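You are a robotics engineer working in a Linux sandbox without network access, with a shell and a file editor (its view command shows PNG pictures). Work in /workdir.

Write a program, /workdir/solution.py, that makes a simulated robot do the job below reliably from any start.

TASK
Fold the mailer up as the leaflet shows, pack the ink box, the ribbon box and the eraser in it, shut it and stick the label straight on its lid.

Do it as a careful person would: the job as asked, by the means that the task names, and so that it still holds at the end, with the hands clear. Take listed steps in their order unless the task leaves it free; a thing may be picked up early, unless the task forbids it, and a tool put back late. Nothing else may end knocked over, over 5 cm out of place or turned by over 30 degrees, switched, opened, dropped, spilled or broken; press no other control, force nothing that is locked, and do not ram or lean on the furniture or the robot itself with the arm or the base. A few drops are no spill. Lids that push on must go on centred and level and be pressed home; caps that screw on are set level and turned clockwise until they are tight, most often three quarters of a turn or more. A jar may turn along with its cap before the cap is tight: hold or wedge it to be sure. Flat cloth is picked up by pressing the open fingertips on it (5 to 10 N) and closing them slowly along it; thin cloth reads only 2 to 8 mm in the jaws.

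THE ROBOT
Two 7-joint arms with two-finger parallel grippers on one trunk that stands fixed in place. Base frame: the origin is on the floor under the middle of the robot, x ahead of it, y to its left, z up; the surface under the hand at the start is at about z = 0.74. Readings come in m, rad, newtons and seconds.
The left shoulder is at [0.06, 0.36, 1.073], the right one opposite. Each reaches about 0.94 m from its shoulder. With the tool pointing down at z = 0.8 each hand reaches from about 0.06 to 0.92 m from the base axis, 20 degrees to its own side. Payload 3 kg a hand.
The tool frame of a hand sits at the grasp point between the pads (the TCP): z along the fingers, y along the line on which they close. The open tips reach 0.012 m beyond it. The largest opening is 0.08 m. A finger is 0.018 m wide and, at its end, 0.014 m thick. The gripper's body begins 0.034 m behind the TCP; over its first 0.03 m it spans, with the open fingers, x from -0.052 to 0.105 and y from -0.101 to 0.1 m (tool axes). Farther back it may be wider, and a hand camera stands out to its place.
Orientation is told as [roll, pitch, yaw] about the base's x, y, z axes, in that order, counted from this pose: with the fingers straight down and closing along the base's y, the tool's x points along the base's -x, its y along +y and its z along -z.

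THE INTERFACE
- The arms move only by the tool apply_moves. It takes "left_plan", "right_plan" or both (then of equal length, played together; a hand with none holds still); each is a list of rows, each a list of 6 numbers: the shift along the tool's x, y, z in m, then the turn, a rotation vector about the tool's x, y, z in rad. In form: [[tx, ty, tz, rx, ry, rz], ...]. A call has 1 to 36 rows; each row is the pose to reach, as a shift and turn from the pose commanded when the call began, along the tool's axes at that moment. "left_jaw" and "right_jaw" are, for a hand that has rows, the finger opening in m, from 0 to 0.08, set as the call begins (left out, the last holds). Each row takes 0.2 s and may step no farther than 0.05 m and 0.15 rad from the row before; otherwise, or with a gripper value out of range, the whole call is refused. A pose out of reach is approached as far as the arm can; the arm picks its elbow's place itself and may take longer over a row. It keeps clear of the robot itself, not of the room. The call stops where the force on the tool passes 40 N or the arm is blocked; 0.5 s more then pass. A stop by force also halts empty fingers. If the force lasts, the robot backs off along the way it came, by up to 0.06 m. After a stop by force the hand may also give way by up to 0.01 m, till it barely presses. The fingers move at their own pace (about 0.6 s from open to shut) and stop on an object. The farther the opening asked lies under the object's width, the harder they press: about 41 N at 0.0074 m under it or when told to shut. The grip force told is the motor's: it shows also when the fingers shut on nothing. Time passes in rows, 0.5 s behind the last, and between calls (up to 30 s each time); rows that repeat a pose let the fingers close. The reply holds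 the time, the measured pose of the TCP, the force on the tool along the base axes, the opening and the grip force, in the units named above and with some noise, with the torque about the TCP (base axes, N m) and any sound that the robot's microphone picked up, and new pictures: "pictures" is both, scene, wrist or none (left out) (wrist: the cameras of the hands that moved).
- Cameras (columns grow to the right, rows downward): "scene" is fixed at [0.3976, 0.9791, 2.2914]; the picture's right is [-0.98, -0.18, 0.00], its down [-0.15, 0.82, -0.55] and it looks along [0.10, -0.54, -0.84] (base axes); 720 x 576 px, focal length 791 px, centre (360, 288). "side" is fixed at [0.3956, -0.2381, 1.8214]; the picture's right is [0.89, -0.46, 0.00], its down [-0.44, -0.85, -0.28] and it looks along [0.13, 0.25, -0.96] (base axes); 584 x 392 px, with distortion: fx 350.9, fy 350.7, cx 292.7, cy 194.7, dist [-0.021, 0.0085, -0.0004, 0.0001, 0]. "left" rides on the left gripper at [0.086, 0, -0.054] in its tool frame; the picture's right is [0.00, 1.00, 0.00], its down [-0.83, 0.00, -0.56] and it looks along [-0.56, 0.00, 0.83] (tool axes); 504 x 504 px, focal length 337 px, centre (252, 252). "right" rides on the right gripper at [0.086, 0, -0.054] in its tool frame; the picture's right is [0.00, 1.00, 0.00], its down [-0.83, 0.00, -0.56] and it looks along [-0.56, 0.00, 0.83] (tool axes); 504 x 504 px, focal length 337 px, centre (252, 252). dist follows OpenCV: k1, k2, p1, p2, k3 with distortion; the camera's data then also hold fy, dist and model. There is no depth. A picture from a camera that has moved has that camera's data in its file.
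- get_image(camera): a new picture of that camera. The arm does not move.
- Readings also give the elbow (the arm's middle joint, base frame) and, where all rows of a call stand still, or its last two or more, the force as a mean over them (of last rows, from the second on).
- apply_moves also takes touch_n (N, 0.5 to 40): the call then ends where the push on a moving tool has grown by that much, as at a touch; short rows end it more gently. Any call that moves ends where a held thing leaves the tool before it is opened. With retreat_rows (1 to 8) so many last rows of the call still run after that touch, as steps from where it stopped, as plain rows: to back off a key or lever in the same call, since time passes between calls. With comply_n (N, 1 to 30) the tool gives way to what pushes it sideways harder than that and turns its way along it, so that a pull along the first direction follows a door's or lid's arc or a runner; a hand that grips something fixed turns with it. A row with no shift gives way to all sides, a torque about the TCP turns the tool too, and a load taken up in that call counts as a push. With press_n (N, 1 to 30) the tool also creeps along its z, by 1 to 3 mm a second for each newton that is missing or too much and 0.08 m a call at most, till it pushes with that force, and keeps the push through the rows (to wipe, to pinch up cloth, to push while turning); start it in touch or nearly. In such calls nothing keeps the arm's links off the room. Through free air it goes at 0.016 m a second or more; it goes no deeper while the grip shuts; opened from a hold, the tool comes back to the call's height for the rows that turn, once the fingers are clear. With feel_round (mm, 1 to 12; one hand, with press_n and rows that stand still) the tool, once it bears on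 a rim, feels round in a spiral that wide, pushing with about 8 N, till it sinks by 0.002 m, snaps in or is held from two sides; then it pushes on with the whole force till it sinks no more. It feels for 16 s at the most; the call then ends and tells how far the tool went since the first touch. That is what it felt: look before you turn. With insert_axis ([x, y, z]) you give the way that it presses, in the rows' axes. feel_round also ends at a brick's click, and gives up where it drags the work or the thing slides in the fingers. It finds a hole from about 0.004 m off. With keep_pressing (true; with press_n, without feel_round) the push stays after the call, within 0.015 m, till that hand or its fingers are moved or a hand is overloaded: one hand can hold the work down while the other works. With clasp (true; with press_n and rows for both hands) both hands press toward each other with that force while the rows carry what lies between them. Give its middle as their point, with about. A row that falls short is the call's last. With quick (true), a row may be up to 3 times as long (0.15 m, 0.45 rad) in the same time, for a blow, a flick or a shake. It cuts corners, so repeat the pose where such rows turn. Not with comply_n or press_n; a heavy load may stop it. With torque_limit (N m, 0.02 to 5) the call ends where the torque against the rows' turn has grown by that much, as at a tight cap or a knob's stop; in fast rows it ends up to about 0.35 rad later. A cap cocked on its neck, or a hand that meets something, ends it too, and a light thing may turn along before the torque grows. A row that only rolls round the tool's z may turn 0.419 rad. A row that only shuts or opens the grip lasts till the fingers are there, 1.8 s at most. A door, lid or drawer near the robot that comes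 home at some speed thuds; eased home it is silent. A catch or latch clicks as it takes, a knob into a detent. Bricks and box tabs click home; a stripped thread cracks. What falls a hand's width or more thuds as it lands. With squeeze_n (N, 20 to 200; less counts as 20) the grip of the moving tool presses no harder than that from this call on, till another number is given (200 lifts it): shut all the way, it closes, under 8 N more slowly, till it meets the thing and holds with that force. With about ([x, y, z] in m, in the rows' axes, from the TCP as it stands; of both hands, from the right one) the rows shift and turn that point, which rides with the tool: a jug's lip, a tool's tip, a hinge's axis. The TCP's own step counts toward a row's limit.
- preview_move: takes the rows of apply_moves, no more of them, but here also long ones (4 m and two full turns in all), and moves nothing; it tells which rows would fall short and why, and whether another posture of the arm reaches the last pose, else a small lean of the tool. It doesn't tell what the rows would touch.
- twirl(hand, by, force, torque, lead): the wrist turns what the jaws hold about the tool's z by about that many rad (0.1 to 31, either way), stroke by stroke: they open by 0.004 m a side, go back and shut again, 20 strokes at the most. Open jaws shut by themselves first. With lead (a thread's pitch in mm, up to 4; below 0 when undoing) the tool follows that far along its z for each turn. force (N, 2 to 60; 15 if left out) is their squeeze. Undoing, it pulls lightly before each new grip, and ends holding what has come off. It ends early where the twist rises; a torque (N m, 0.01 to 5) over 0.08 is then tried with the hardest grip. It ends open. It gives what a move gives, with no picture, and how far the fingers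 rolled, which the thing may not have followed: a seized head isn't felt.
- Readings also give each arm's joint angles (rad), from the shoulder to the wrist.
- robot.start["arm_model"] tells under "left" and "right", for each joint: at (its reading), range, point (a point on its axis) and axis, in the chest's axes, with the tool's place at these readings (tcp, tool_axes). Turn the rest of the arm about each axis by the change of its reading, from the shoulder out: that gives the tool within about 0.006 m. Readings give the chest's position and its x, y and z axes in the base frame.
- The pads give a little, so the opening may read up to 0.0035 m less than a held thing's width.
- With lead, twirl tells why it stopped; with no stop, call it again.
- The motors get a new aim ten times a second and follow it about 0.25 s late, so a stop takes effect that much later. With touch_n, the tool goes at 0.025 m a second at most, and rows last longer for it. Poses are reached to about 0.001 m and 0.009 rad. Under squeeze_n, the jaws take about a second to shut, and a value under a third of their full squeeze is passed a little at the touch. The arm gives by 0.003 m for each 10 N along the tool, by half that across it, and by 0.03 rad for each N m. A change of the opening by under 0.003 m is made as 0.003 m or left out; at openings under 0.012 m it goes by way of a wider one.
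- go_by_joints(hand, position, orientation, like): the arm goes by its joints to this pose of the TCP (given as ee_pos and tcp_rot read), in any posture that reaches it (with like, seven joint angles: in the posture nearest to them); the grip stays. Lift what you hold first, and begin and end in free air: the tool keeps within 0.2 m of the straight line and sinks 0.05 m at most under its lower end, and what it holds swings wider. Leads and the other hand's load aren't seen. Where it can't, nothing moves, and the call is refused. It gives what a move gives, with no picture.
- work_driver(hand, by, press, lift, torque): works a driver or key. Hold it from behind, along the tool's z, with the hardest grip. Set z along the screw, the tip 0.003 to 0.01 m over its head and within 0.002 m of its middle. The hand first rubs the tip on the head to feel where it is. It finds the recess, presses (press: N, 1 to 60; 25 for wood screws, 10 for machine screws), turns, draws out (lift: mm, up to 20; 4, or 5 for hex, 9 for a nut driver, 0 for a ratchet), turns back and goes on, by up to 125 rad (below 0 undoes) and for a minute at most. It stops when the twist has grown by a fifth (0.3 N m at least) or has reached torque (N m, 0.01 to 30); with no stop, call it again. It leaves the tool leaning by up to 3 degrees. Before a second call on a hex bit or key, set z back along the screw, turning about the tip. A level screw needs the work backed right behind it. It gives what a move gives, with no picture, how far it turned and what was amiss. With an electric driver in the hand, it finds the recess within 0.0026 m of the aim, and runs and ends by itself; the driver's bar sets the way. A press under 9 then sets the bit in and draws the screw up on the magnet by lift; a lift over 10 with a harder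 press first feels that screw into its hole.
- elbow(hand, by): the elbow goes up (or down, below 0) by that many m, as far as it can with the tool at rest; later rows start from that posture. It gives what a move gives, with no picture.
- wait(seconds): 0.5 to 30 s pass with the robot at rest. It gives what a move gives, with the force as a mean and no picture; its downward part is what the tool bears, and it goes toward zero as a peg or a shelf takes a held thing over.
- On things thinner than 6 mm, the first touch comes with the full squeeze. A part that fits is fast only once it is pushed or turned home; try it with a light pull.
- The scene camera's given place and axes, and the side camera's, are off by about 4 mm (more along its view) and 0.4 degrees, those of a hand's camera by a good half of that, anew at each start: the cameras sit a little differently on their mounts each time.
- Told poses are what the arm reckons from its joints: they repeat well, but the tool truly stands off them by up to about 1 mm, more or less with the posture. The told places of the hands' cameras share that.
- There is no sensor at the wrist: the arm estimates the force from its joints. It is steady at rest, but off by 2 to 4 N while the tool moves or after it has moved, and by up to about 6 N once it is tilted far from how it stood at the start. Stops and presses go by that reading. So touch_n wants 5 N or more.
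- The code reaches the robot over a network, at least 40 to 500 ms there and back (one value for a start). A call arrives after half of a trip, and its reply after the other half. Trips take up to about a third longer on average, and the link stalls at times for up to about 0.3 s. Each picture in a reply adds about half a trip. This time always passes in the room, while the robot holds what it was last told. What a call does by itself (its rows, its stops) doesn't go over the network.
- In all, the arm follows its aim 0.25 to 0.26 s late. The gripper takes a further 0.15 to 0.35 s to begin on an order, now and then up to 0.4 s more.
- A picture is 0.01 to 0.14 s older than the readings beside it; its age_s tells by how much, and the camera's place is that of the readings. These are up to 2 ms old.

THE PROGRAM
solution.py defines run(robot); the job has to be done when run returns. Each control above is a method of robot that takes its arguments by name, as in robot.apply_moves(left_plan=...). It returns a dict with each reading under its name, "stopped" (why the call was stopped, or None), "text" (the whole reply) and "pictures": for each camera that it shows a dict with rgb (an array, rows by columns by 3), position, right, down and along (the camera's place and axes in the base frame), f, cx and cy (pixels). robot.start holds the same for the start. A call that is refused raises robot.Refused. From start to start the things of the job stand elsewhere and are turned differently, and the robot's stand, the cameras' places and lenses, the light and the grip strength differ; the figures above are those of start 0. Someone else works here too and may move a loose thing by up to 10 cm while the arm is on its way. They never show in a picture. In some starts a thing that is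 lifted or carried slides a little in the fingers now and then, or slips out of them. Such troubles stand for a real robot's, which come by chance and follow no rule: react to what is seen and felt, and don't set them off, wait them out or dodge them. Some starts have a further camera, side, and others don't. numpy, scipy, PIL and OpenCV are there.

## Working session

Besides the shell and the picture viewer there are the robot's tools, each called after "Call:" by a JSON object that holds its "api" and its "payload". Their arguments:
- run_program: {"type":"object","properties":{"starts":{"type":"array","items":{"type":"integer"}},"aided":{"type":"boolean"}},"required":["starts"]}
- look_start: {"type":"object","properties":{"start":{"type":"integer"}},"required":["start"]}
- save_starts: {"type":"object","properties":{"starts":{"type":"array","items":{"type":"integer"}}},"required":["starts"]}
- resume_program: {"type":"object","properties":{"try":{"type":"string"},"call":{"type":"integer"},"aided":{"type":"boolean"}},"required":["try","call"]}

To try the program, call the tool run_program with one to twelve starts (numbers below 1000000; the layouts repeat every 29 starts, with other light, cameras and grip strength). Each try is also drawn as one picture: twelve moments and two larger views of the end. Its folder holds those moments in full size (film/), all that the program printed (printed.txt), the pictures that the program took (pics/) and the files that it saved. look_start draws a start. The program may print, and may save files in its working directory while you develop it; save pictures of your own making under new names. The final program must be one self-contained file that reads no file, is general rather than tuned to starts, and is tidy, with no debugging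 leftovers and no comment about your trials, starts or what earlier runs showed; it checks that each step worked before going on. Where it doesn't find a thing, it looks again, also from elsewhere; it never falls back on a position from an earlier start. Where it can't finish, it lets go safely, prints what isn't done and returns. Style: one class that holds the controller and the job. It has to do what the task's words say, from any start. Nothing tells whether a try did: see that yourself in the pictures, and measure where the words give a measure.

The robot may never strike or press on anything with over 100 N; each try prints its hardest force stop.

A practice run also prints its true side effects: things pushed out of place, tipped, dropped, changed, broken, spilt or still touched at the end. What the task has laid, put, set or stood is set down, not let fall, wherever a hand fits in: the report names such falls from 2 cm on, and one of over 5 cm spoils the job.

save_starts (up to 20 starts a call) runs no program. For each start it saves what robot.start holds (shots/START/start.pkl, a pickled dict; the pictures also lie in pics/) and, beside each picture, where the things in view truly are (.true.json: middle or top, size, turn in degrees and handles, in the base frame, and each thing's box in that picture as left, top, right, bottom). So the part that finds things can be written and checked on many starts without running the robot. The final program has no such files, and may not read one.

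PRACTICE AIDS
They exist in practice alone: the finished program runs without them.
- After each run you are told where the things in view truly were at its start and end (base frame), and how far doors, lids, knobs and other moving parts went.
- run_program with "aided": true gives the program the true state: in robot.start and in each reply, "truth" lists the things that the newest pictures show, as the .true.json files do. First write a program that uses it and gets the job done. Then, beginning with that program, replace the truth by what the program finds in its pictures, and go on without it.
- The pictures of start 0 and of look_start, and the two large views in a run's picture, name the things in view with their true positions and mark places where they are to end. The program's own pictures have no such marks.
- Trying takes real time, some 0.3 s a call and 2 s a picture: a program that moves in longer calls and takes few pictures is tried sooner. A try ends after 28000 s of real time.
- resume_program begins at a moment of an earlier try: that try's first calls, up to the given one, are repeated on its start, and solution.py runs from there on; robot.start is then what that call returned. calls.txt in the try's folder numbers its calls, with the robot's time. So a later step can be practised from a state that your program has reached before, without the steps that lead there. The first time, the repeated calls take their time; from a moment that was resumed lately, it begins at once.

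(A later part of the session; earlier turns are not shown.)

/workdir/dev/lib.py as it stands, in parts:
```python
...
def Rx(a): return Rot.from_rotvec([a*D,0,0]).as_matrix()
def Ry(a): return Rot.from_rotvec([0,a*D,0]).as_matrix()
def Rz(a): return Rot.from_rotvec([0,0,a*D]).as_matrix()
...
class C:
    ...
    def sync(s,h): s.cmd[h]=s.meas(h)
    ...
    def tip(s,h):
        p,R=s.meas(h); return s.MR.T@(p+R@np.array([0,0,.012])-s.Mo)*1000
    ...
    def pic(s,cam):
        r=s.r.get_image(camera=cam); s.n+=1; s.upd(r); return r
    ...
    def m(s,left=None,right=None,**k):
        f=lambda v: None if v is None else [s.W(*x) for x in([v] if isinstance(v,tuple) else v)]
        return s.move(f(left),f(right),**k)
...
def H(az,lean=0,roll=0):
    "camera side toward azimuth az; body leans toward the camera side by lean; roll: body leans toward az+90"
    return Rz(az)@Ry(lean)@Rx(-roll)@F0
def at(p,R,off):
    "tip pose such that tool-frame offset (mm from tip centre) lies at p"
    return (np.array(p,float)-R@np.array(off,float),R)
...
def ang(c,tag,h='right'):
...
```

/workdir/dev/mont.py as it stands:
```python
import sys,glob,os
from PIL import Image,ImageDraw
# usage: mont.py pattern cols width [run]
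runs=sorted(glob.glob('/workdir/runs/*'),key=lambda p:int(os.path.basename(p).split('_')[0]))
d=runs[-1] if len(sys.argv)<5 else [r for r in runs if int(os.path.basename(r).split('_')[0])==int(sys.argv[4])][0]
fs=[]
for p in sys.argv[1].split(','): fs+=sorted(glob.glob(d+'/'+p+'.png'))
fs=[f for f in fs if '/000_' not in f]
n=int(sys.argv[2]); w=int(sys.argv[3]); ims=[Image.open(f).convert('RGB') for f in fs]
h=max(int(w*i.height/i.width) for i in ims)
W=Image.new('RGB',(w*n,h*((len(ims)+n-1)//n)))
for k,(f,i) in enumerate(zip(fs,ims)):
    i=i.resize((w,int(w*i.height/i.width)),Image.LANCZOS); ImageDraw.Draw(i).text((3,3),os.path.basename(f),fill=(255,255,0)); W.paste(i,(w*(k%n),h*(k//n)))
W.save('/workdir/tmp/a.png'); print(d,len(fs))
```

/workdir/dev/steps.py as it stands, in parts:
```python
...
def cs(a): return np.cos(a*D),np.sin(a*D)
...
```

Call:
{"api": "resume_program", "payload": {"try": "044_start16", "call": 126, "aided": true}}

```text
start 16: the program ran to its end; ended at 290 s after 8 calls; force stops 0; side effects: mo box front is still touched; mo box right inner is still touched; picture: runs/045_start16/film.png
truly, at the start (base frame, m): mailer middle [0.454, -0.014, 0.741], turned -85.0 degrees; ink box middle [0.584, 0.256, 0.749], turned -146.0 degrees; mailer inside top [0.458, -0.014, 0.743], turned -85.0 degrees; ribbon box middle [0.611, 0.391, 0.748], turned 67.0 degrees; eraser middle [0.57, -0.343, 0.748], turned -16.0 degrees; label middle [0.652, -0.262, 0.799], turned -79.0 degrees; label feeder middle [0.689, -0.254, 0.775], turned -79.0 degrees; mailer right lid wing middle [0.621, -0.103, 0.741], turned to 0.0 degrees (shut 90.0, open 0.0); mailer right back ear middle [0.542, -0.12, 0.741], turned to 0.0 degrees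 (shut 90.0, open 0.0); mailer right inner wall middle [0.469, -0.198, 0.741], turned to -0.0 degrees (shut 90.0, open 0.0); mailer left lid wing middle [0.604, 0.101, 0.741], turned to 0.0 degrees (shut 90.0, open 0.0); mailer right wall top middle [0.467, -0.168, 0.741], turned to -0.0 degrees (shut 90.0, open 0.0); leaflet middle [0.882, -0.057, 0.873], turned -95.0 degrees; mailer left back ear middle [0.523, 0.104, 0.741], turned to 0.0 degrees (shut 90.0, open 0.0); mailer right outer wall middle [0.464, -0.136, 0.741], turned to -0.0 degrees (shut 90.0, open 0.0); mailer left inner wall middle [0.439, 0.17, 0.741], turned to -0.0 degrees (shut 90.0, open 0.0)
truly, at the end (base frame, m): mailer middle [0.456, -0.014, 0.741], turned -85.0 degrees; ink box middle [0.584, 0.256, 0.749], turned -146.0 degrees; mailer inside top [0.46, -0.014, 0.743], turned -85.0 degrees; ribbon box middle [0.611, 0.391, 0.748], turned 67.0 degrees; eraser middle [0.57, -0.343, 0.748], turned -16.0 degrees; label middle [0.652, -0.262, 0.799], turned -79.0 degrees; mailer right inner wall middle [0.463, -0.092, 0.779], turned to 120.2 degrees (shut 90.0, open 0.0); mailer right outer wall middle [0.465, -0.107, 0.77], turned to 89.8 degrees (shut 90.0, open 0.0); mailer right wall top middle [0.465, -0.105, 0.801], turned to 35.3 degrees (shut 90.0, open 0.0); mailer right front ear middle [0.435, -0.107, 0.769], turned to 89.5 degrees (shut 90.0, open 0.0); mailer left front ear middle [0.418, 0.078, 0.769], turned to 76.5 degrees (shut 90.0, open 0.0); mailer right back ear middle [0.509, -0.1, 0.776], turned to 89.3 degrees (shut 90.0, open 0.0); mailer front wall middle [0.405, -0.019, 0.77], turned to 89.3 degrees (shut 90.0, open 0.0); mailer left outer wall middle [0.446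, 0.107, 0.742], turned to 0.7 degrees (shut 90.0, open 0.0); mailer left back ear middle [0.493, 0.085, 0.776], turned to 74.3 degrees (shut 90.0, open 0.0); mailer back wall middle [0.521, -0.008, 0.767], turned to 61.4 degrees (shut 90.0, open 0.0)
truly, parts that move: mailer right lid wing turns from 90 (shut) to 0 (open) degrees: 0 at the start, 0 to 0 on the way, -0 at the end; mailer right back ear turns from 90 (shut) to 0 (open) degrees: 0 at the start, 0 to 89.9 on the way, 89.3 at the end; mailer right inner wall turns from 90 (shut) to 0 (open) degrees: -0 at the start, -0 to 154.5 on the way, 120.2 at the end; mailer left lid wing turns from 90 (shut) to 0 (open) degrees: 0 at the start, 0 to 0 on the way, 0 at the end; mailer right wall top turns from 90 (shut) to 0 (open) degrees: -0 at the start, -1.5 to 39.5 on the way, 35.3 at the end; mailer left back ear turns from 90 (shut) to 0 (open) degrees: 0 at the start, 0 to 74.4 on the way, 74.3 at the end; mailer right outer wall turns from 90 (shut) to 0 (open) degrees: -0 at the start, -0 to 90.3 on the way, 89.8 at the end; mailer left inner wall turns from 90 (shut) to 0 (open) degrees: -0 at the start, -0 to -0 on the way, -0 at the end
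[1] 34 34.3 [78  4 27] [-2  0  5] M(-1,3,1 y-84 t0) B=60 F=89 Lbe=74 Lfe=76 Lo=1 Rbe=90 Rfe=90 Ri=128 Ro=90 Rt=18  q -0.3 0.6 0.6 ez 1.31
[2] 26 28.5 [80  4 23] [-6  0  6] M(-0,2,1 y-84 t0) B=60 F=89 Lbe=74 Lfe=76 Lo=1 Rbe=90 Rfe=90 Ri=125 Ro=90 Rt=27  q -0.3 0.6 0.6 ez 1.31
[3] 20 25.0 [83  4 23] [-8  0  8] M(1,2,2 y-85 t0) B=60 F=89 Lbe=74 Lfe=76 Lo=1 Rbe=90 Rfe=90 Ri=123 Ro=90 Rt=33  q -0.3 0.6 0.6 ez 1.31
[4] 14 23.0 [85  3 23] [-11  -1   8] M(2,2,2 y-85 t0) B=61 F=89 Lbe=74 Lfe=76 Lo=1 Rbe=89 Rfe=90 Ri=123 Ro=90 Rt=36  q -0.3 0.6 0.6 ez 1.31
[5] shut 19.1 [88  3 23] [-11  -2   4] M(3,2,2 y-85 t0) B=61 F=88 Lbe=74 Lfe=76 Lo=1 Rbe=90 Rfe=90 Ri=124 Ro=90 Rt=39  q -0.3 0.6 0.6 ez 1.31
0.282, -0.319, 1.3091]
right joints allow a turn about the tool's z of: [1.396, -4.712]
chest position: [-0.0001, -0.0001, 1.073]
chest axes: [[1.0, 0.0, 0.0001], [0.0, 1.0, 0.0], [-0.0001, 0.0, 1.0]]
[8] open [84  2 24] [-4  0  1] M(-0,1,1 y-85 t0) B=61 F=89 Lbe=74 Lfe=76 Rbe=89 Rfe=90 Ri=120 Ro=90 Rt=35  q -0.3 0.6 0.6 ez 1.31
```

```bash
cd /workdir; python dev/mont.py 'pics/*right,pics/*left' 2 504
```

```text
/workdir/runs/045_start16 2
```

View /workdir/tmp/a.png

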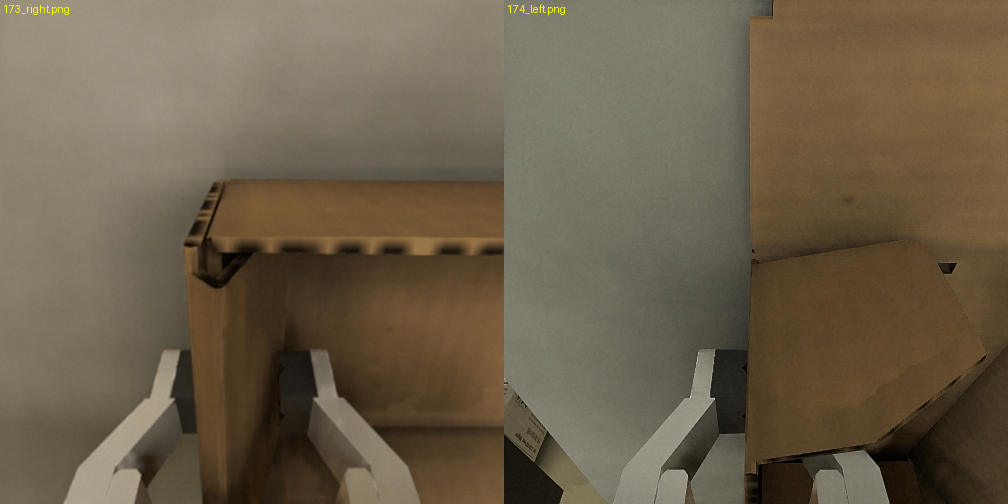

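```bash
cd /workdir
tail -3 runs/045_start16/calls.txt
cat > solution.py <<'E'
import sys; sys.path.insert(0,'/workdir/dev')
from steps import *
def run(robot):
    c=C(robot); c.Mo=np.array([.4548,-.0145,.74]); c.MR=Rz(-84.4)
    h='right'; y=3; G=lambda r: Ry(r)@H(-90,0); mv=lambda L,**k: c.m(right=L,**k)
    O=lambda x,z,r,g=80: at([x,y,z],G(r),[0,-g/2,0])
    mv([O(99,22,0,30)],step=.003,hold=2); ang(c,'flat',h)
    for x,z in((99,18),(98,16),(96.5,14),(95,12),(94,10)):
        mv([O(x,z,0,30)],step=.002,hold=2); ang(c,f'{x} {z}',h)
    for g in(22,16,12,9):
        mv([O(94.8,10,0,g)],right_jaw=g/1000,step=.002,hold=3); ang(c,'%d %.1f'%(g,c.last[h+'_opening']*1e3),h)
    print(c.last['text'][:100],c.last['text'][-200:])
    mv([O(94.8,20,0,9)],**{h+'_jaw':0.03},hold=4); ang(c,'open',h)
E
```

```text
132 286.4 s get_image
133 286.6 s get_image
134 289.6 s apply_moves
```

Call:
{"api": "resume_program", "payload": {"try": "045_start16", "call": 134, "aided": true}}

```text
start 16: the program ran to its end; ended at 306 s after 11 calls; force stops 0; side effects: mo box front is still touched; mo box right inner is still touched; mo box right roll is still touched; picture: runs/046_start16/film.png
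truly, at the start (base frame, m): mailer middle [0.454, -0.014, 0.741], turned -85.0 degrees; ink box middle [0.584, 0.256, 0.749], turned -146.0 degrees; mailer inside top [0.458, -0.014, 0.743], turned -85.0 degrees; ribbon box middle [0.611, 0.391, 0.748], turned 67.0 degrees; eraser middle [0.57, -0.343, 0.748], turned -16.0 degrees; label middle [0.652, -0.262, 0.799], turned -79.0 degrees; label feeder middle [0.689, -0.254, 0.775], turned -79.0 degrees; mailer right lid wing middle [0.621, -0.103, 0.741], turned to 0.0 degrees (shut 90.0, open 0.0); mailer right back ear middle [0.542, -0.12, 0.741], turned to 0.0 degrees (shut 90.0, open 0.0); mailer right inner wall middle [0.469, -0.198, 0.741], turned to -0.0 degrees (shut 90.0, open 0.0); mailer left lid wing middle [0.604, 0.101, 0.741], turned to 0.0 degrees (shut 90.0, open 0.0); mailer right wall top middle [0.467, -0.168, 0.741], turned to -0.0 degrees (shut 90.0, open 0.0); leaflet middle [0.882, -0.057, 0.873], turned -95.0 degrees; mailer left back ear middle [0.523, 0.104, 0.741], turned to 0.0 degrees (shut 90.0, open 0.0); mailer right outer wall middle [0.464, -0.136, 0.741], turned to -0.0 degrees (shut 90.0, open 0.0); mailer left inner wall middle [0.439, 0.17, 0.741], turned to -0.0 degrees (shut 90.0, open 0.0)
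truly, at the end (base frame, m): mailer middle [0.457, -0.019, 0.742], turned -85.0 degrees; ink box middle [0.584, 0.256, 0.749], turned -146.0 degrees; ribbon box middle [0.611, 0.391, 0.748], turned 67.0 degrees; eraser middle [0.57, -0.343, 0.748], turned -16.0 degrees; label middle [0.652, -0.262, 0.799], turned -79.0 degrees; mailer right outer wall middle [0.465, -0.113, 0.771], turned to 89.2 degrees (shut 90.0, open 0.0); mailer right inner wall middle [0.464, -0.098, 0.778], turned to 113.0 degrees (shut 90.0, open 0.0); mailer right wall top middle [0.465, -0.11, 0.802], turned to 47.1 degrees (shut 90.0, open 0.0); mailer right front ear middle [0.435, -0.111, 0.77], turned to 89.4 degrees (shut 90.0, open 0.0); mailer left front ear middle [0.419, 0.073, 0.77], turned to 76.4 degrees (shut 90.0, open 0.0); mailer right back ear middle [0.508, -0.106, 0.776], turned to 88.9 degrees (shut 90.0, open 0.0); mailer front wall middle [0.405, -0.023, 0.771], turned to 88.1 degrees (shut 90.0, open 0.0); mailer left outer wall middle [0.447, 0.102, 0.742], turned to 0.7 degrees (shut 90.0, open 0.0); mailer left back ear middle [0.494, 0.08, 0.776], turned to 74.3 degrees (shut 90.0, open 0.0); mailer left wall top middle [0.445, 0.134, 0.743], turned to -0.4 degrees (shut 90.0, open 0.0); mailer back wall middle [0.522, -0.014, 0.767], turned to 62.7 degrees (shut 90.0, open 0.0)
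truly, parts that move: mailer right lid wing turns from 90 (shut) to 0 (open) degrees: 0 at the start, 0 to 0 on the way, 0 at the end; mailer right back ear turns from 90 (shut) to 0 (open) degrees: 0 at the start, 0 to 89.8 on the way, 88.9 at the end; mailer right inner wall turns from 90 (shut) to 0 (open) degrees: -0 at the start, -0 to 128 on the way, 113 at the end; mailer left lid wing turns from 90 (shut) to 0 (open) degrees: 0 at the start, 0 to 0 on the way, 0 at the end; mailer right wall top turns from 90 (shut) to 0 (open) degrees: -0 at the start, -0 to 47.9 on the way, 47.1 at the end; mailer left back ear turns from 90 (shut) to 0 (open) degrees: 0 at the start, 0 to 74.4 on the way, 74.3 at the end; mailer right outer wall turns from 90 (shut) to 0 (open) degrees: -0 at the start, -0 to 90.3 on the way, 89.2 at the end; mailer left inner wall turns from 90 (shut) to 0 (open) degrees: -0 at the start, -0 to -0 on the way, -0 at the end
[1] flat [88  4 21] [-9  0  6] M(2,3,2 y-85 t0) F=89 Lbe=74 Lfe=76 Rbe=89 Rfe=90 Ri=121 Ro=90 Rt=38  q -0.5 0.3 0.8 ez 1.32
[2] 99 18 [87  5 19] [-10   1  11] M(2,3,2 y-85 t0) F=89 Lbe=74 Lfe=76 Rbe=89 Rfe=90 Ri=121 Ro=90 Rt=37  q -0.5 0.3 0.8 ez 1.32
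[3] 98 16 [86  5 19] [-7 -2 14] M(2,3,1 y-85 t0) B=62 F=89 Lbe=74 Lfe=76 Rbe=89 Rfe=90 Ri=120 Ro=90 Rt=37  q -0.5 0.3 0.8 ez 1.32
[4] 96.5 14 [86  5 19] [-3 -3 20] M(2,3,1 y-85 t0) B=62 F=89 Lbe=74 Lfe=76 Rbe=89 Rfe=89 Ri=119 Ro=90 Rt=38  q -0.5 0.3 0.8 ez 1.32
[5] 95 12 [86  5 19] [ 0 -3 25] M(2,3,1 y-85 t0) B=62 F=89 Lbe=74 Lfe=76 Rbe=89 Rfe=89 Ri=118 Ro=90 Rt=39  q -0.5 0.3 0.8 ez 1.32
[6] 94 10 [85  6 19] [ 1 -5 31] M(1,3,1 y-85 t0) B=62 F=89 Lbe=74 Lfe=76 Rbe=89 Rfe=89 Ri=118 Ro=90 Rt=40  q -0.5 0.3 0.8 ez 1.32
[7] 22 25.4 [84  6 18] [-12  -3  27] M(1,3,2 y-85 t0) B=62 F=89 Lbe=74 Lfe=76 Rbe=89 Rfe=89 Ri=114 Ro=89 Rt=46  q -0.5 0.3 0.8 ez 1.32
[8] 16 23.4 [85  6 18] [-19   1  23] M(2,3,2 y-85 t0) B=62 F=89 Lbe=74 Lfe=76 Rbe=89 Rfe=89 Ri=114 Ro=89 Rt=47  q -0.5 0.3 0.8 ez 1.32
[9] 12 23.4 [86  6 18] [-21  -1  23] M(3,3,2 y-85 t0) B=62 F=89 Lbe=74 Lfe=76 Rbe=89 Rfe=89 Ri=114 Ro=89 Rt=48  q -0.5 0.3 0.8 ez 1.32
[10] 9 23.4 [87  6 18] [-23  -1  23] M(4,3,2 y-85 t0) B=63 F=89 Lbe=74 Lfe=76 Rbe=89 Rfe=89 Ri=114 Ro=89 Rt=48  q -0.5 0.3 0.8 ez 1.32
clock: 304.1
left_ee_pos: [0.3998, 0.0439, 0.7749]
left_tcp_rot: [0.016, -0.134, -1.479]
left_wrist_  -0.297, 1.3179]
right joints allow a turn about the tool's z of: [0.873, -4.887]
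chest position: [-0.0003, 0.0001, 1.073]
chest axes: [[1.0, 0.0, 0.0003], [0.0, 1.0, -0.0002], [-0.0003, 0.0002, 1.0]]
[11] open [92  4 19] [-16   0   5] M(5,2,2 y-85 t1) F=88 Lbe=74 Lfe=76 Rbe=89 Rfe=89 Ri=113 Ro=89 Rt=47  q -0.5 0.3 0.8 ez 1.32
```

```bash
cd /workdir; cat > solution.py <<'E'
import sys; sys.path.insert(0,'/workdir/dev')
from steps import *
def run(robot):
    c=C(robot); c.Mo=np.array([.4548,-.0145,.74]); c.MR=Rz(-84.4)
    h='right'; y=3; G=lambda r: Ry(r)@H(-90,0); mv=lambda L,**k: c.m(right=L,**k)
    O=lambda x,z,r,g=40: at([x,y,z],G(r),[0,-g/2,0])
    mv([O(95,30,5,45),O(95,22,15),O(95,17,20)],right_jaw=.04,step=.004,hold=2); ang(c,'seat',h)
    for z,r in((12,20),(9,18),(7,14),(6,9),(6,4),(6,0)):
        mv([O(95,z,r)],step=.002,turn=.03,hold=2); ang(c,f'{z} {r}',h)
    mv([O(95,16,0)],step=.003,hold=1); ang(c,'up',h)
    for g in(28,18,12,9):
        mv([O(94.8,16,0,g)],right_jaw=g/1000,step=.003,hold=3); ang(c,'%d %.1f'%(g,c.last[h+'_opening']*1e3),h)
    print([l for l in c.last['text'].split('\n') if not re.match(r'(clock|left|right|chest)[_: ]',l)])
    mv([O(94.8,20,0,9)],**{h+'_jaw':0.03},hold=4); ang(c,'open',h)
E
```

```text
(no output)
```

Call:
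{"api": "resume_program", "payload": {"try": "044_start16", "call": 125, "aided": true}}

```text
start 16: the program ran to its end; ended at 298 s after 13 calls; force stops 0; side effects: mo box front is still touched; mo box right inner is still touched; picture: runs/047_start16/film.png
truly, at the start (base frame, m): mailer middle [0.454, -0.014, 0.741], turned -85.0 degrees; ink box middle [0.584, 0.256, 0.749], turned -146.0 degrees; mailer inside top [0.458, -0.014, 0.743], turned -85.0 degrees; ribbon box middle [0.611, 0.391, 0.748], turned 67.0 degrees; eraser middle [0.57, -0.343, 0.748], turned -16.0 degrees; label middle [0.652, -0.262, 0.799], turned -79.0 degrees; label feeder middle [0.689, -0.254, 0.775], turned -79.0 degrees; mailer right lid wing middle [0.621, -0.103, 0.741], turned to 0.0 degrees (shut 90.0, open 0.0); mailer right back ear middle [0.542, -0.12, 0.741], turned to 0.0 degrees (shut 90.0, open 0.0); mailer right inner wall middle [0.469, -0.198, 0.741], turned to -0.0 degrees (shut 90.0, open 0.0); mailer left lid wing middle [0.604, 0.101, 0.741], turned to 0.0 degrees (shut 90.0, open 0.0); mailer right wall top middle [0.467, -0.168, 0.741], turned to -0.0 degrees (shut 90.0, open 0.0); leaflet middle [0.882, -0.057, 0.873], turned -95.0 degrees; mailer left back ear middle [0.523, 0.104, 0.741], turned to 0.0 degrees (shut 90.0, open 0.0); mailer right outer wall middle [0.464, -0.136, 0.741], turned to -0.0 degrees (shut 90.0, open 0.0); mailer left inner wall middle [0.439, 0.17, 0.741], turned to -0.0 degrees (shut 90.0, open 0.0)
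truly, at the end (base frame, m): mailer middle [0.458, -0.017, 0.741], turned -85.0 degrees; ink box middle [0.584, 0.256, 0.749], turned -146.0 degrees; ribbon box middle [0.611, 0.391, 0.748], turned 67.0 degrees; eraser middle [0.57, -0.343, 0.748], turned -16.0 degrees; label middle [0.652, -0.262, 0.799], turned -79.0 degrees; mailer right outer wall middle [0.467, -0.11, 0.77], turned to 89.4 degrees (shut 90.0, open 0.0); mailer right inner wall middle [0.465, -0.095, 0.778], turned to 115.0 degrees (shut 90.0, open 0.0); mailer right front ear middle [0.437, -0.109, 0.769], turned to 89.4 degrees (shut 90.0, open 0.0); mailer right wall top middle [0.466, -0.108, 0.801], turned to 43.3 degrees (shut 90.0, open 0.0); mailer left front ear middle [0.419, 0.075, 0.769], turned to 76.5 degrees (shut 90.0, open 0.0); mailer right back ear middle [0.511, -0.102, 0.776], turned to 89.1 degrees (shut 90.0, open 0.0); mailer front wall middle [0.406, -0.022, 0.77], turned to 88.8 degrees (shut 90.0, open 0.0); mailer left outer wall middle [0.446, 0.105, 0.742], turned to 0.7 degrees (shut 90.0, open 0.0); mailer left back ear middle [0.494, 0.083, 0.776], turned to 74.3 degrees (shut 90.0, open 0.0); mailer left wall top middle [0.443, 0.136, 0.742], turned to -0.4 degrees (shut 90.0, open 0.0); mailer back wall middle [0.523, -0.011, 0.767], turned to 61.5 degrees (shut 90.0, open 0.0)
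truly, parts that move: mailer right lid wing turns from 90 (shut) to 0 (open) degrees: 0 at the start, 0 to 0 on the way, -0 at the end; mailer right back ear turns from 90 (shut) to 0 (open) degrees: 0 at the start, 0 to 91.4 on the way, 89.1 at the end; mailer right inner wall turns from 90 (shut) to 0 (open) degrees: -0 at the start, -0 to 154.5 on the way, 115 at the end; mailer left lid wing turns from 90 (shut) to 0 (open) degrees: 0 at the start, 0 to 0 on the way, 0 at the end; mailer right wall top turns from 90 (shut) to 0 (open) degrees: -0 at the start, -1.5 to 49.3 on the way, 43.3 at the end; mailer left back ear turns from 90 (shut) to 0 (open) degrees: 0 at the start, 0 to 74.4 on the way, 74.3 at the end; mailer right outer wall turns from 90 (shut) to 0 (open) degrees: -0 at the start, -0 to 90.8 on the way, 89.4 at the end; mailer left inner wall turns from 90 (shut) to 0 (open) degrees: -0 at the start, -0 to -0 on the way, -0 at the end
[1] seat [76  3 24] [-1 -2  3] M(-1,3,1 y-84 t0) B=59 F=89 Lbe=74 Lfe=76 Lo=1 Rbe=90 Rfe=90 Ri=130 Ro=90 Rt=8  q -0.4 0.1 0.6 ez 1.29
[2] 12 20 [76  3 22] [ 0 -3 12] M(-1,3,1 y-84 t0) B=60 F=89 Lbe=74 Lfe=76 Lo=1 Rbe=90 Rfe=90 Ri=130 Ro=90 Rt=10  q -0.4 0.1 0.6 ez 1.29
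[3] 9 18 [77  3 22] [ 4 -4 20] M(-1,3,1 y-84 t0) B=60 F=89 Lbe=74 Lfe=76 Lo=1 Rbe=90 Rfe=90 Ri=128 Ro=90 Rt=12  q -0.4 0.1 0.6 ez 1.29
[4] 7 14 [78  4 21] [ 8 -6 24] M(-1,3,1 y-84 t0) B=60 F=89 Lbe=74 Lfe=76 Lo=1 Rbe=91 Rfe=98 Ri=121 Ro=91 Rt=24  q -0.4 0.1 0.7 ez 1.3
[5] 6 9 [79  5 20] [14 -6 27] M(-2,3,1 y-84 t0) B=60 F=89 Lbe=74 Lfe=76 Lo=1 Rbe=91 Rfe=96 Ri=114 Ro=91 Rt=34  q -0.5 0.2 0.7 ez 1.31
[6] 6 4 [80  6 19] [16 -4 30] M(-3,5,1 y-83 t0) B=60 F=89 Lbe=74 Lfe=76 Lo=1 Rbe=91 Rfe=90 Ri=106 Ro=90 Rt=45  q -0.5 0.3 0.8 ez 1.31
[7] 6 0 [79  7 18] [14 -4 29] M(-3,5,1 y-83 t0) B=61 F=89 Lbe=74 Lfe=76 Lo=1 Rbe=91 Rfe=90 Ri=103 Ro=90 Rt=49  q -0.5 0.3 0.9 ez 1.31
[8] up [76  5 19] [2 3 6] M(-3,5,1 y-83 t0) B=61 F=89 Lbe=74 Lfe=76 Lo=1 Rbe=91 Rfe=89 Ri=101 Ro=90 Rt=48  q -0.5 0.3 0.9 ez 1.31
[9] 28 29.6 [78  4 19] [-6  2  5] M(-2,4,1 y-83 t0) B=61 F=89 Lbe=74 Lfe=76 Rbe=90 Rfe=89 Ri=110 Ro=89 Rt=45  q -0.5 0.3 0.9 ez 1.32
[10] 18 23.8 [83  3 19] [-7  0  6] M(-0,3,1 y-84 t0) B=61 F=89 Lbe=74 Lfe=76 Rbe=90 Rfe=89 Ri=115 Ro=90 Rt=45  q -0.5 0.3 0.8 ez 1.32
[11] 12 23.4 [84  3 19] [-11   0   6] M(1,3,1 y-84 t0) B=61 F=89 Lbe=74 Lfe=76 Rbe=89 Rfe=89 Ri=115 Ro=90 Rt=45  q -0.5 0.3 0.8 ez 1.32
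[12] 9 22.6 [85  3 19] [-11   0   4] M(2,3,1 y-84 t0) B=61 F=89 Lbe=74 Lfe=76 Rbe=89 Rfe=89 Ri=118 Ro=90 Rt=43  q -0.5 0.3 0.8 ez 1.32
[]
[13] open [88  2 20] [-8  1  0] M(3,3,1 y-85 t0) B=62 F=89 Lbe=74 Lfe=76 Rbe=89 Rfe=89 Ri=115 Ro=89 Rt=43  q -0.5 0.3 0.8 ez 1.32
```

```bash
cd /workdir
grep -l -E "F=1[4-7][0-9]|B=1[4-7][0-9]" runs/*/printed.txt; grep -h -E "F=1[4-7][0-9]|B=1[4-7][0-9]" runs/*/printed.txt | cut -c1-220 | head -20; cat runs/037_start16/printed.txt | cut -c1-160; cat runs/030_start16/printed.txt | cut -c1-160 | head -12
```

```text
runs/029_start16/printed.txt
[19] front [ 54 -37  16] [ 2 -1 22] M(1,3,1 y-85 t0) F=142 Lfe=-15 Rfe=-15 
[22] !! [ 53 -33  13] [ 2  0 10] M(0,5,1 y-84 t0) F=149 Lfe=-41 Rfe=-41 STOP in row 3 (right hand): the force on the tool passed its limit at 43 N (the readings are from
[8] table z0.40 [ -9 274   0] [1 1 2] M(-1,-0,1 y-85 t0) F=66 
[12] bite z0.4 u206.9 r203.8 [-10 267   2] [2 5 0] M(-1,-0,1 y-85 t0) F=66 
[13] 28 [-11 252  73] [ 0 10  3] M(-1,-0,1 y-84 t0) B=8 F=66 lid=15 tuck=8 
[14] 36 [-11 240  91] [-1  8  5] M(-1,-0,1 y-84 t0) B=4 F=66 lid=28 tuck=9 
[15] off [-10 276  13] [ 1 -1  0] M(-1,-0,1 y-84 t0) F=66 lid=7 tuck=1 
[16] seat [-10 267   4] [ 0 -1  0] M(-1,-0,1 y-84 t0) F=66 lid=7 tuck=1 
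[17] 12 [-10 262  27] [ 0  2 -1] M(-1,-0,1 y-84 t0) B=2 F=66 lid=13 tuck=1 
[18] 21 [-10 253  57] [ 2  1 -1] M(-1,-0,1 y-84 t0) B=7 F=66 lid=18 tuck=2 
[19] 35 [-10 230 102] [1 2 0] M(-1,-0,1 y-84 t0) B=14 F=66 lid=26 tuck=4 
[20] 55 [-10 181 153] [ 1  1 -1] M(-1,-0,1 y-84 t0) B=29 F=66 lid=32 tuck=5 
[21] off [-10 276  61] [ 1 -2  0] M(-1,-0,1 y-84 t0) B=9 F=66 lid=12 tuck=1 
[28] 80 [-37 111 171] [0 1 1] M(-1,-2,2 y-84 t0) B=49 lid=38 tuck=5 
[29] 110 [-36  10 166] [0 0 1] M(-1,-2,2 y-84 t0) B=82 lid=37 tuck=4 
[30] 130 [-36 -43 137] [1 1 3] M(-1,-2,2 y-84 t0) B~103 F=66 lid=35 tuck=3 
[31] 138 [-36 -60 120] [ 1 -1  2] M(-1,-2,2 y-84 t0) B~113 F=66 lid=34 tuck=3 
[32] 145 [-36 -73 104] [ 2 -1  2] M(-1,-2,2 y-84 t0) B~121 F=66 lid=33 tuck=3 
[33] 152 [-37 -85  86] [ 1 -1  2] M(-1,-2,2 y-84 t0) B~129 F=66 lid=33 tuck=3 
[34] 157 [-37 -92  72] [ 2 -1  1] M(-1,-2,2 y-84 t0) B~134 F=66 lid=32 tuck=3 
[35] rel [-37 188 231] [ 0 -2 -1] M(-1,-2,2 y-84 t0) B~67 F=66 lid=18 tuck=2 
[14] bite z1.0 u54.5 r51.5 [  56 -122    1] [ 1 -8  1] M(1,1,1 y-85 t0)  
[15] 36 [  57 -113   30] [ 4 -8 -2] M(1,2,1 y-85 t0) F=31 
[16] off [  56 -138   32] [ 1  0 -1] M(1,2,1 y-85 t0) F=10 
[18] 65 [ 55 -85  39] [ 1 -4  2] M(1,3,1 y-84 t0) F=59 
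[19] front [ 55 -40  21] [ 0 -2  7] M(1,3,1 y-84 t0) F=130 
[20] rel [  56 -121   89] [ 0  2 -1] M(1,3,1 y-84 t0) F=66 
[24] !! [-10 281  13] [ 1  0 -1] M(1,2,2 y-84 t0) F=66 STOP in row 4 (left hand): the force on the tool passed its limit at 40 N (the readings are from 
```

```bash
cd /workdir
cat > solution.py <<'E'
import sys; sys.path.insert(0,'/workdir/dev')
from steps import *
def run(robot):
    c=C(robot); c.Mo=np.array([.4548,-.0145,.74]); c.MR=Rz(-84.4)
    h='right'; y=3; G=lambda r: Ry(r)@H(-90,-4); mv=lambda L,**k: c.m(right=L,**k)
    O=lambda x,z,r,g=40: at([x,y,z],G(r),[0,-g/2,0])
    mv([O(95,30,5,45),O(95,22,15),O(95,17,20),O(95,13,20)],right_jaw=.04,step=.004,hold=2); ang(c,'seat',h)
    R=H(180,8)
    c.m(left=([-66,-55,24],R),left_jaw=.045,hold=3); c.m(left=[([-66,-55,75],R),([-99,3,80],R)]); c.sync('left'); 
    c.m(left=[([-99,3,62],R)],left_jaw=.054,hold=2); ang(c,'over','left'); c.pic('left')
    c.m(left=[([-99,3,50],R)],step=.002,hold=2); ang(c,'press','left')
    for a in(17,23,29,35,41):
        g=2*(51.5-56*cs(a)[1]-14)
        c.m(left=[([-99,3,1.5+56*cs(a)[0]-8],R)],left_jaw=g/1000,step=.002,hold=2); ang(c,f'a{a} g{g:.0f} {c.last["left_opening"]*1e3:.0f}','left')
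    c.pic('left')
    for z,r in((9,16),(7,10),(6,4),(5,0)):
        mv([O(95,z,r)],step=.002,turn=.03,hold=2); ang(c,f'{z} {r}',h)
    mv([O(95,14,0)],step=.003,hold=1); ang(c,'up',h)
    for g in(24,12,9):
        mv([O(94.8,14,0,g)],right_jaw=g/1000,step=.003,hold=3); ang(c,'%d %.1f'%(g,c.last[h+'_opening']*1e3),h)
    print([l for l in c.last['text'].split('\n') if not re.match(r'(clock|left|right|chest)[_: ]',l)])
    mv([O(94.8,20,0,9)],**{h+'_jaw':0.03},hold=4); ang(c,'open',h)
E
```

```text
(no output)
```

Call:
{"api": "resume_program", "payload": {"try": "044_start16", "call": 125, "aided": true}}

```text
start 16: the program ran to its end; ended at 293 s after 12 calls; force stops 1, the hardest at 40 N; side effects: mo box left back ear is still touched; mo box right side is still touched; mo box right inner is still touched; mo box left dust is still touched; picture: runs/048_start16/film.png
truly, at the start (base frame, m): mailer middle [0.454, -0.014, 0.741], turned -85.0 degrees; ink box middle [0.584, 0.256, 0.749], turned -146.0 degrees; mailer inside top [0.458, -0.014, 0.743], turned -85.0 degrees; ribbon box middle [0.611, 0.391, 0.748], turned 67.0 degrees; eraser middle [0.57, -0.343, 0.748], turned -16.0 degrees; label middle [0.652, -0.262, 0.799], turned -79.0 degrees; label feeder middle [0.689, -0.254, 0.775], turned -79.0 degrees; mailer right lid wing middle [0.621, -0.103, 0.741], turned to 0.0 degrees (shut 90.0, open 0.0); mailer right back ear middle [0.542, -0.12, 0.741], turned to 0.0 degrees (shut 90.0, open 0.0); mailer right inner wall middle [0.469, -0.198, 0.741], turned to -0.0 degrees (shut 90.0, open 0.0); mailer left lid wing middle [0.604, 0.101, 0.741], turned to 0.0 degrees (shut 90.0, open 0.0); mailer right wall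 top middle [0.467, -0.168, 0.741], turned to -0.0 degrees (shut 90.0, open 0.0); leaflet middle [0.882, -0.057, 0.873], turned -95.0 degrees; mailer left back ear middle [0.523, 0.104, 0.741], turned to 0.0 degrees (shut 90.0, open 0.0); mailer right outer wall middle [0.464, -0.136, 0.741], turned to -0.0 degrees (shut 90.0, open 0.0); mailer left inner wall middle [0.439, 0.17, 0.741], turned to -0.0 degrees (shut 90.0, open 0.0)
truly, at the end (base frame, m): mailer middle [0.457, -0.014, 0.742], turned -83.0 degrees; ink box middle [0.584, 0.256, 0.749], turned -146.0 degrees; mailer inside top [0.461, -0.014, 0.743], turned -83.0 degrees; ribbon box middle [0.611, 0.391, 0.748], turned 67.0 degrees; eraser middle [0.57, -0.343, 0.748], turned -16.0 degrees; label middle [0.652, -0.262, 0.799], turned -79.0 degrees; mailer right inner wall middle [0.466, -0.087, 0.784], turned to 128.3 degrees (shut 90.0, open 0.0); mailer right outer wall middle [0.468, -0.107, 0.77], turned to 90.4 degrees (shut 90.0, open 0.0); mailer right wall top middle [0.468, -0.106, 0.802], turned to 9.7 degrees (shut 90.0, open 0.0); mailer right back ear middle [0.502, -0.099, 0.772], turned to 89.9 degrees (shut 90.0, open 0.0); mailer right front ear middle [0.429, -0.108, 0.774], turned to 89.9 degrees (shut 90.0, open 0.0); mailer left back ear middle [0.481, 0.085, 0.772], turned to 75.2 degrees (shut 90.0, open 0.0); mailer left front ear middle [0.407, 0.076, 0.774], turned to 76.6 degrees (shut 90.0, open 0.0); mailer left outer wall middle [0.443, 0.107, 0.742], turned to 0.6 degrees (shut 90.0, open 0.0); mailer left wall top middle [0.439, 0.139, 0.742], turned to -0.4 degrees (shut 90.0, open 0.0); mailer left lid wing middle [0.539, 0.099, 0.836], turned to -5.8 degrees (shut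 90.0, open 0.0)
truly, parts that move: mailer right lid wing turns from 90 (shut) to 0 (open) degrees: 0 at the start, 0 to 0 on the way, 0 at the end; mailer right back ear turns from 90 (shut) to 0 (open) degrees: 0 at the start, 0 to 90 on the way, 89.9 at the end; mailer right inner wall turns from 90 (shut) to 0 (open) degrees: -0 at the start, -0 to 130 on the way, 128.3 at the end; mailer left lid wing turns from 90 (shut) to 0 (open) degrees: 0 at the start, -6.5 to 0 on the way, -5.8 at the end; mailer right wall top turns from 90 (shut) to 0 (open) degrees: -0 at the start, -0 to 10.2 on the way, 9.7 at the end; mailer left back ear turns from 90 (shut) to 0 (open) degrees: 0 at the start, 0 to 75.2 on the way, 75.2 at the end; mailer right outer wall turns from 90 (shut) to 0 (open) degrees: -0 at the start, -0 to 90.4 on the way, 90.4 at the end; mailer left inner wall turns from 90 (shut) to 0 (open) degrees: -0 at the start, -0 to -0 on the way, -0 at the end
(left the tool)
[2] seat [76  4 24] [-2 -1 10] M(-1,3,2 y-84 t0) B=59 F=89 Lbe=74 Lfe=76 Lo=1 Rbe=90 Rfe=90 Ri=130 Ro=90 Rt=8  q -0.3 0.2 0.5 ez 1.29
[5] over [-99   3  62] [-1 -1  0] M(-1,2,1 y-83 t0) F=75 Lbe=74 Lfe=76 Lw=-2 Rbe=90 Rfe=90 Ri=130 Ro=90 Rt=9  q 0.8 0.4 -1.5 ez 1.34
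[7] press [-99   4  58] [-5 -8 27] M(-1,2,1 y-83 t0) Lbe=74 Lfe=76 Lw=-2 Rbe=90 Rfe=90 Ri=130 Ro=90 Rt=9  q 0.9 0.3 -1.5 ez 1.34
[8] a17 g42 41 [-99   5  56] [-3 -6 28] M(-1,3,1 y-84 t0) Lbe=74 Lfe=77 Lw=-5 Rbe=90 Rfe=90 Ri=130 Ro=90 Rt=8  q 0.9 0.3 -1.6 ez 1.34
[9] a23 g31 30 [-99   6  55] [-2 -1 26] M(-1,3,1 y-84 t0) Lbe=74 Lfe=76 Lw=-6 Rbe=90 Rfe=90 Ri=129 Ro=90 Rt=9  q 0.9 0.3 -1.6 ez 1.34
[10] a29 g21 21 [-98   8  54] [-1  1 27] M(-0,2,1 y-83 t0) Lbe=74 Lfe=77 Lw=-6 Rbe=90 Rfe=90 Ri=128 Ro=90 Rt=10  q 0.9 0.3 -1.6 ez 1.34
[11] a35 g11 9 [-98   5  50] [-3 -7 27] M(-0,1,1 y-83 t0) Lbe=74 Lfe=77 Lw=-6 Rbe=90 Rfe=90 Ri=128 Ro=90 Rt=10  q 0.9 0.3 -1.6 ez 1.34
[12] !! [-97   5  50] [ 1 -1  8] M(-0,2,2 y-83 t0) Lbe=75 Lfe=77 Lw=-6 Rbe=90 Rfe=90 Ri=128 Ro=90 Rt=10 STOP in row 3 (left hand): the force on the tool passed its limit at 40 N (the readings are from  q 0.9 0.3 -1.6 ez 1.34
```

```bash
cd /workdir; ls runs/048_start16/pics runs/048_start16/film | tail -16; python dev/mont.py 'pics/*left,film/11*' 2 560
```

```text
00_273s.png
01_273s.png
02_273s.png
03_288s.png
04_288s.png
05_288s.png
06_288s.png
07_288s.png
08_288s.png
09_293s.png
10_293s.png
11_293s.png

runs/048_start16/pics:
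172_left.json
172_left.png
/workdir/runs/048_start16 2
```

View /workdir/tmp/a.png

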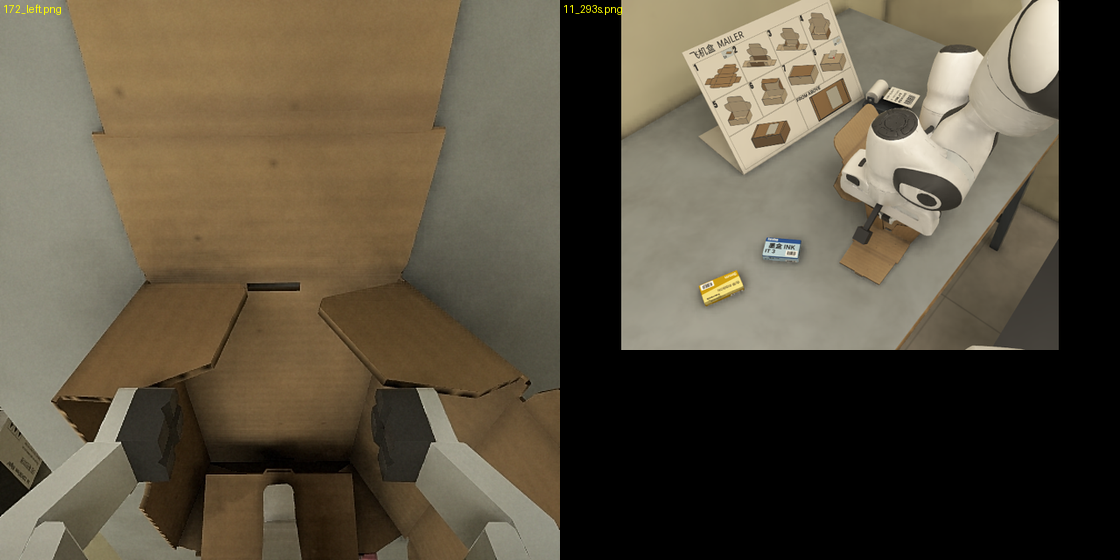

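```bash
cd /workdir
cat > solution.py <<'E'
import sys; sys.path.insert(0,'/workdir/dev')
from steps import *
def run(robot):
    c=C(robot); c.Mo=np.array([.4548,-.0145,.74]); c.MR=Rz(-84.4)
    h='right'; y=3; G=lambda r: Ry(r)@H(-90,-4); mv=lambda L,**k: c.m(right=L,**k)
    O=lambda x,z,r,g=40: at([x,y,z],G(r),[0,-g/2,0])
    mv([O(95,30,5,45),O(95,22,15),O(95,17,20),O(95,13,20)],right_jaw=.04,step=.004,hold=2); ang(c,'seat',h)
    R=H(180,8); p=c.tip('left')
    c.m(left=(p+[0,1.5,0],Rx(-3)@R),hold=2); ang(c,'F+',h)
    mv([O(94,11,18),O(93,10,17)],step=.002,turn=.03,hold=2); ang(c,'drag',h)
    c.m(left=(p,R),left_jaw=.045,hold=3); c.m(left=[([-66,-55,75],R),([-120,-55,90],R)]); c.sync('left'); ang(c,'free',h)
    R=H(90,30)
    c.m(left=[([-230,0,130],H(170,8)),([-230,140,130],H(120,15)),([-105,160,80],R),([-105,115,40],R)],left_jaw=.08,hold=0)
    c.m(left=[([-105,67,40],R)],step=.006,hold=2); ang(c,'B','left')
    for z,r in((9,14),(7,10),(6,4),(5,0)):
        mv([O(94.5,z,r)],step=.002,turn=.03,hold=2); ang(c,f'{z} {r}',h)
    mv([O(95,14,0)],step=.003,hold=1); ang(c,'up',h)
    for g in(24,12,9):
        mv([O(94.8,14,0,g)],right_jaw=g/1000,step=.003,hold=3); ang(c,'%d %.1f'%(g,c.last[h+'_opening']*1e3),h)
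    print([l for l in c.last['text'].split('\n') if not re.match(r'(clock|left|right|chest)[_: ]',l)])
    mv([O(94.8,20,0,9)],**{h+'_jaw':0.03},hold=4); ang(c,'open',h)
E
```

```text
(no output)
```

Call:
{"api": "resume_program", "payload": {"try": "044_start16", "call": 125, "aided": true}}

```text
start 16: the program ran to its end; ended at 308 s after 17 calls; force stops 0; side effects: mo box left dust is still touched; mo box right side is still touched; mo box right inner is still touched; picture: runs/049_start16/film.png
truly, at the start (base frame, m): mailer middle [0.454, -0.014, 0.741], turned -85.0 degrees; ink box middle [0.584, 0.256, 0.749], turned -146.0 degrees; mailer inside top [0.458, -0.014, 0.743], turned -85.0 degrees; ribbon box middle [0.611, 0.391, 0.748], turned 67.0 degrees; eraser middle [0.57, -0.343, 0.748], turned -16.0 degrees; label middle [0.652, -0.262, 0.799], turned -79.0 degrees; label feeder middle [0.689, -0.254, 0.775], turned -79.0 degrees; mailer right lid wing middle [0.621, -0.103, 0.741], turned to 0.0 degrees (shut 90.0, open 0.0); mailer right back ear middle [0.542, -0.12, 0.741], turned to 0.0 degrees (shut 90.0, open 0.0); mailer right inner wall middle [0.469, -0.198, 0.741], turned to -0.0 degrees (shut 90.0, open 0.0); mailer left lid wing middle [0.604, 0.101, 0.741], turned to 0.0 degrees (shut 90.0, open 0.0); mailer right wall top middle [0.467, -0.168, 0.741], turned to -0.0 degrees (shut 90.0, open 0.0); leaflet middle [0.882, -0.057, 0.873], turned -95.0 degrees; mailer left back ear middle [0.523, 0.104, 0.741], turned to 0.0 degrees (shut 90.0, open 0.0); mailer right outer wall middle [0.464, -0.136, 0.741], turned to -0.0 degrees (shut 90.0, open 0.0); mailer left inner wall middle [0.439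, 0.17, 0.741], turned to -0.0 degrees (shut 90.0, open 0.0)
truly, at the end (base frame, m): mailer middle [0.447, -0.026, 0.741], turned -75.0 degrees; ink box middle [0.584, 0.256, 0.749], turned -146.0 degrees; mailer inside top [0.451, -0.025, 0.743], turned -75.0 degrees; ribbon box middle [0.611, 0.391, 0.748], turned 67.0 degrees; eraser middle [0.57, -0.343, 0.748], turned -16.0 degrees; label middle [0.652, -0.262, 0.799], turned -79.0 degrees; mailer right inner wall middle [0.466, -0.101, 0.779], turned to 116.7 degrees (shut 90.0, open 0.0); mailer right outer wall middle [0.47, -0.117, 0.77], turned to 89.7 degrees (shut 90.0, open 0.0); mailer right wall top middle [0.47, -0.115, 0.801], turned to 36.1 degrees (shut 90.0, open 0.0); mailer right front ear middle [0.433, -0.123, 0.774], turned to 89.3 degrees (shut 90.0, open 0.0); mailer right back ear middle [0.509, -0.103, 0.775], turned to 89.4 degrees (shut 90.0, open 0.0); mailer left lid wing middle [0.492, 0.092, 0.845], turned to 0.1 degrees (shut 90.0, open 0.0); mailer left back ear middle [0.462, 0.077, 0.775], turned to 74.2 degrees (shut 90.0, open 0.0); mailer front wall middle [0.389, -0.041, 0.769], turned to 73.5 degrees (shut 90.0, open 0.0); mailer back wall middle [0.507, -0.011, 0.768], turned to 68.5 degrees (shut 90.0, open 0.0); mailer right lid wing middle [0.544, -0.107, 0.845], turned to -0.0 degrees (shut 90.0, open 0.0)
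truly, parts that move: mailer right lid wing turns from 90 (shut) to 0 (open) degrees: 0 at the start, 0 to 0 on the way, -0 at the end; mailer right back ear turns from 90 (shut) to 0 (open) degrees: 0 at the start, 0 to 93.3 on the way, 89.4 at the end; mailer right inner wall turns from 90 (shut) to 0 (open) degrees: -0 at the start, -0 to 129.7 on the way, 116.7 at the end; mailer left lid wing turns from 90 (shut) to 0 (open) degrees: 0 at the start, 0 to 0.1 on the way, 0.1 at the end; mailer right wall top turns from 90 (shut) to 0 (open) degrees: -0 at the start, -0 to 44 on the way, 36.1 at the end; mailer left back ear turns from 90 (shut) to 0 (open) degrees: 0 at the start, 0 to 74.4 on the way, 74.2 at the end; mailer right outer wall turns from 90 (shut) to 0 (open) degrees: -0 at the start, -0 to 90.8 on the way, 89.7 at the end; mailer left inner wall turns from 90 (shut) to 0 (open) degrees: -0 at the start, -0 to -0 on the way, -0 at the end
(left the tool)
[2] seat [76  4 24] [-2 -1 10] M(-1,3,2 y-84 t0) B=59 F=89 Lbe=74 Lfe=76 Lo=1 Rbe=90 Rfe=90 Ri=130 Ro=90 Rt=8  q -0.3 0.2 0.5 ez 1.29
[3] F+ [76  4 24] [-1 -1 10] M(-1,4,1 y-84 t0) B=60 F=92 Lbe=74 Lfe=76 Lo=1 Rbe=90 Rfe=90 Ri=130 Ro=90 Rt=9  q -0.3 0.2 0.5 ez 1.29
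[4] drag [76  5 23] [ 7 -4 18] M(-1,4,1 y-84 t0) B=60 F=92 Lbe=74 Lfe=76 Lo=1 Rbe=90 Rfe=90 Ri=128 Ro=90 Rt=13  q -0.3 0.2 0.5 ez 1.3
[6] free [76  5 23] [ 6 -3 17] M(-2,4,1 y-84 t0) B=60 F=90 Lfe=76 Lo=1 Rbe=90 Rfe=92 Ri=127 Ro=91 Rt=13  q -0.3 0.2 0.5 ez 1.3
[8] B [-106   68   41] [-1  4 -2] M(-2,-5,2 y-78 t0) B=68 F=89 Lbe=74 Rbe=90 Rfe=90 Ri=128 Ro=90 Rt=12  q 0.6 1.2 -3.0 ez 1.27
[9] 9 14 [76  6 22] [ 6 -3 20] M(-1,-5,1 y-78 t0) B=68 F=88 Lbe=74 Rbe=90 Rfe=90 Ri=127 Ro=90 Rt=16  q -0.3 0.2 0.6 ez 1.3
[10] 7 10 [77  6 21] [11 -3 25] M(-2,-5,1 y-78 t0) B=68 F=88 Lbe=74 Rbe=92 Rfe=98 Ri=121 Ro=91 Rt=25  q -0.3 0.3 0.6 ez 1.31
[11] 6 4 [77  7 20] [11 -1 30] M(-4,-4,1 y-77 t0) B=68 F=88 Lbe=74 Rbe=93 Rfe=98 Ri=113 Ro=91 Rt=38 lid=28  q -0.4 0.3 0.7 ez 1.31
[12] 5 0 [76  8 19] [12 -3 35] M(-5,-4,1 y-77 t0) B=68 F=88 Lbe=74 Rbe=93 Rfe=98 Ri=108 Ro=91 Rt=44 lid=28  q -0.4 0.4 0.8 ez 1.31
[13] up [75  6 19] [ 1  4 12] M(-5,-6,1 y-76 t0) B=68 F=79 Lbe=74 Rbe=92 Rfe=90 Ri=107 Ro=90 Rt=44 lid=26  q -0.4 0.4 0.8 ez 1.31
[14] 24 30.0 [79  5 20] [-6  1 14] M(-0,-8,1 y-75 t0) B=68 F=76 Lbe=74 Rbe=89 Rfe=89 Ri=112 Ro=89 Rt=43 lid=23  q -0.4 0.4 0.8 ez 1.31
[15] 12 29.3 [86  5 20] [-7  1 12] M(6,-7,1 y-76 t0) B=68 F=76 Lbe=74 Rbe=89 Rfe=89 Ri=113 Ro=89 Rt=43  q -0.4 0.4 0.7 ez 1.32
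[16] 9 28.9 [87  5 20] [-6 -2 14] M(7,-7,1 y-76 t0) B=68 F=76 Lbe=74 Rbe=89 Rfe=89 Ri=114 Ro=89 Rt=43  q -0.4 0.4 0.7 ez 1.32
[]
[17] open [90  3 20] [-1 -1  0] M(11,-9,1 y-75 t0) B=68 F=74 Lbe=74 Rbe=89 Rfe=89 Ri=117 Ro=90 Rt=36  q -0.4 0.4 0.7 ez 1.32
```

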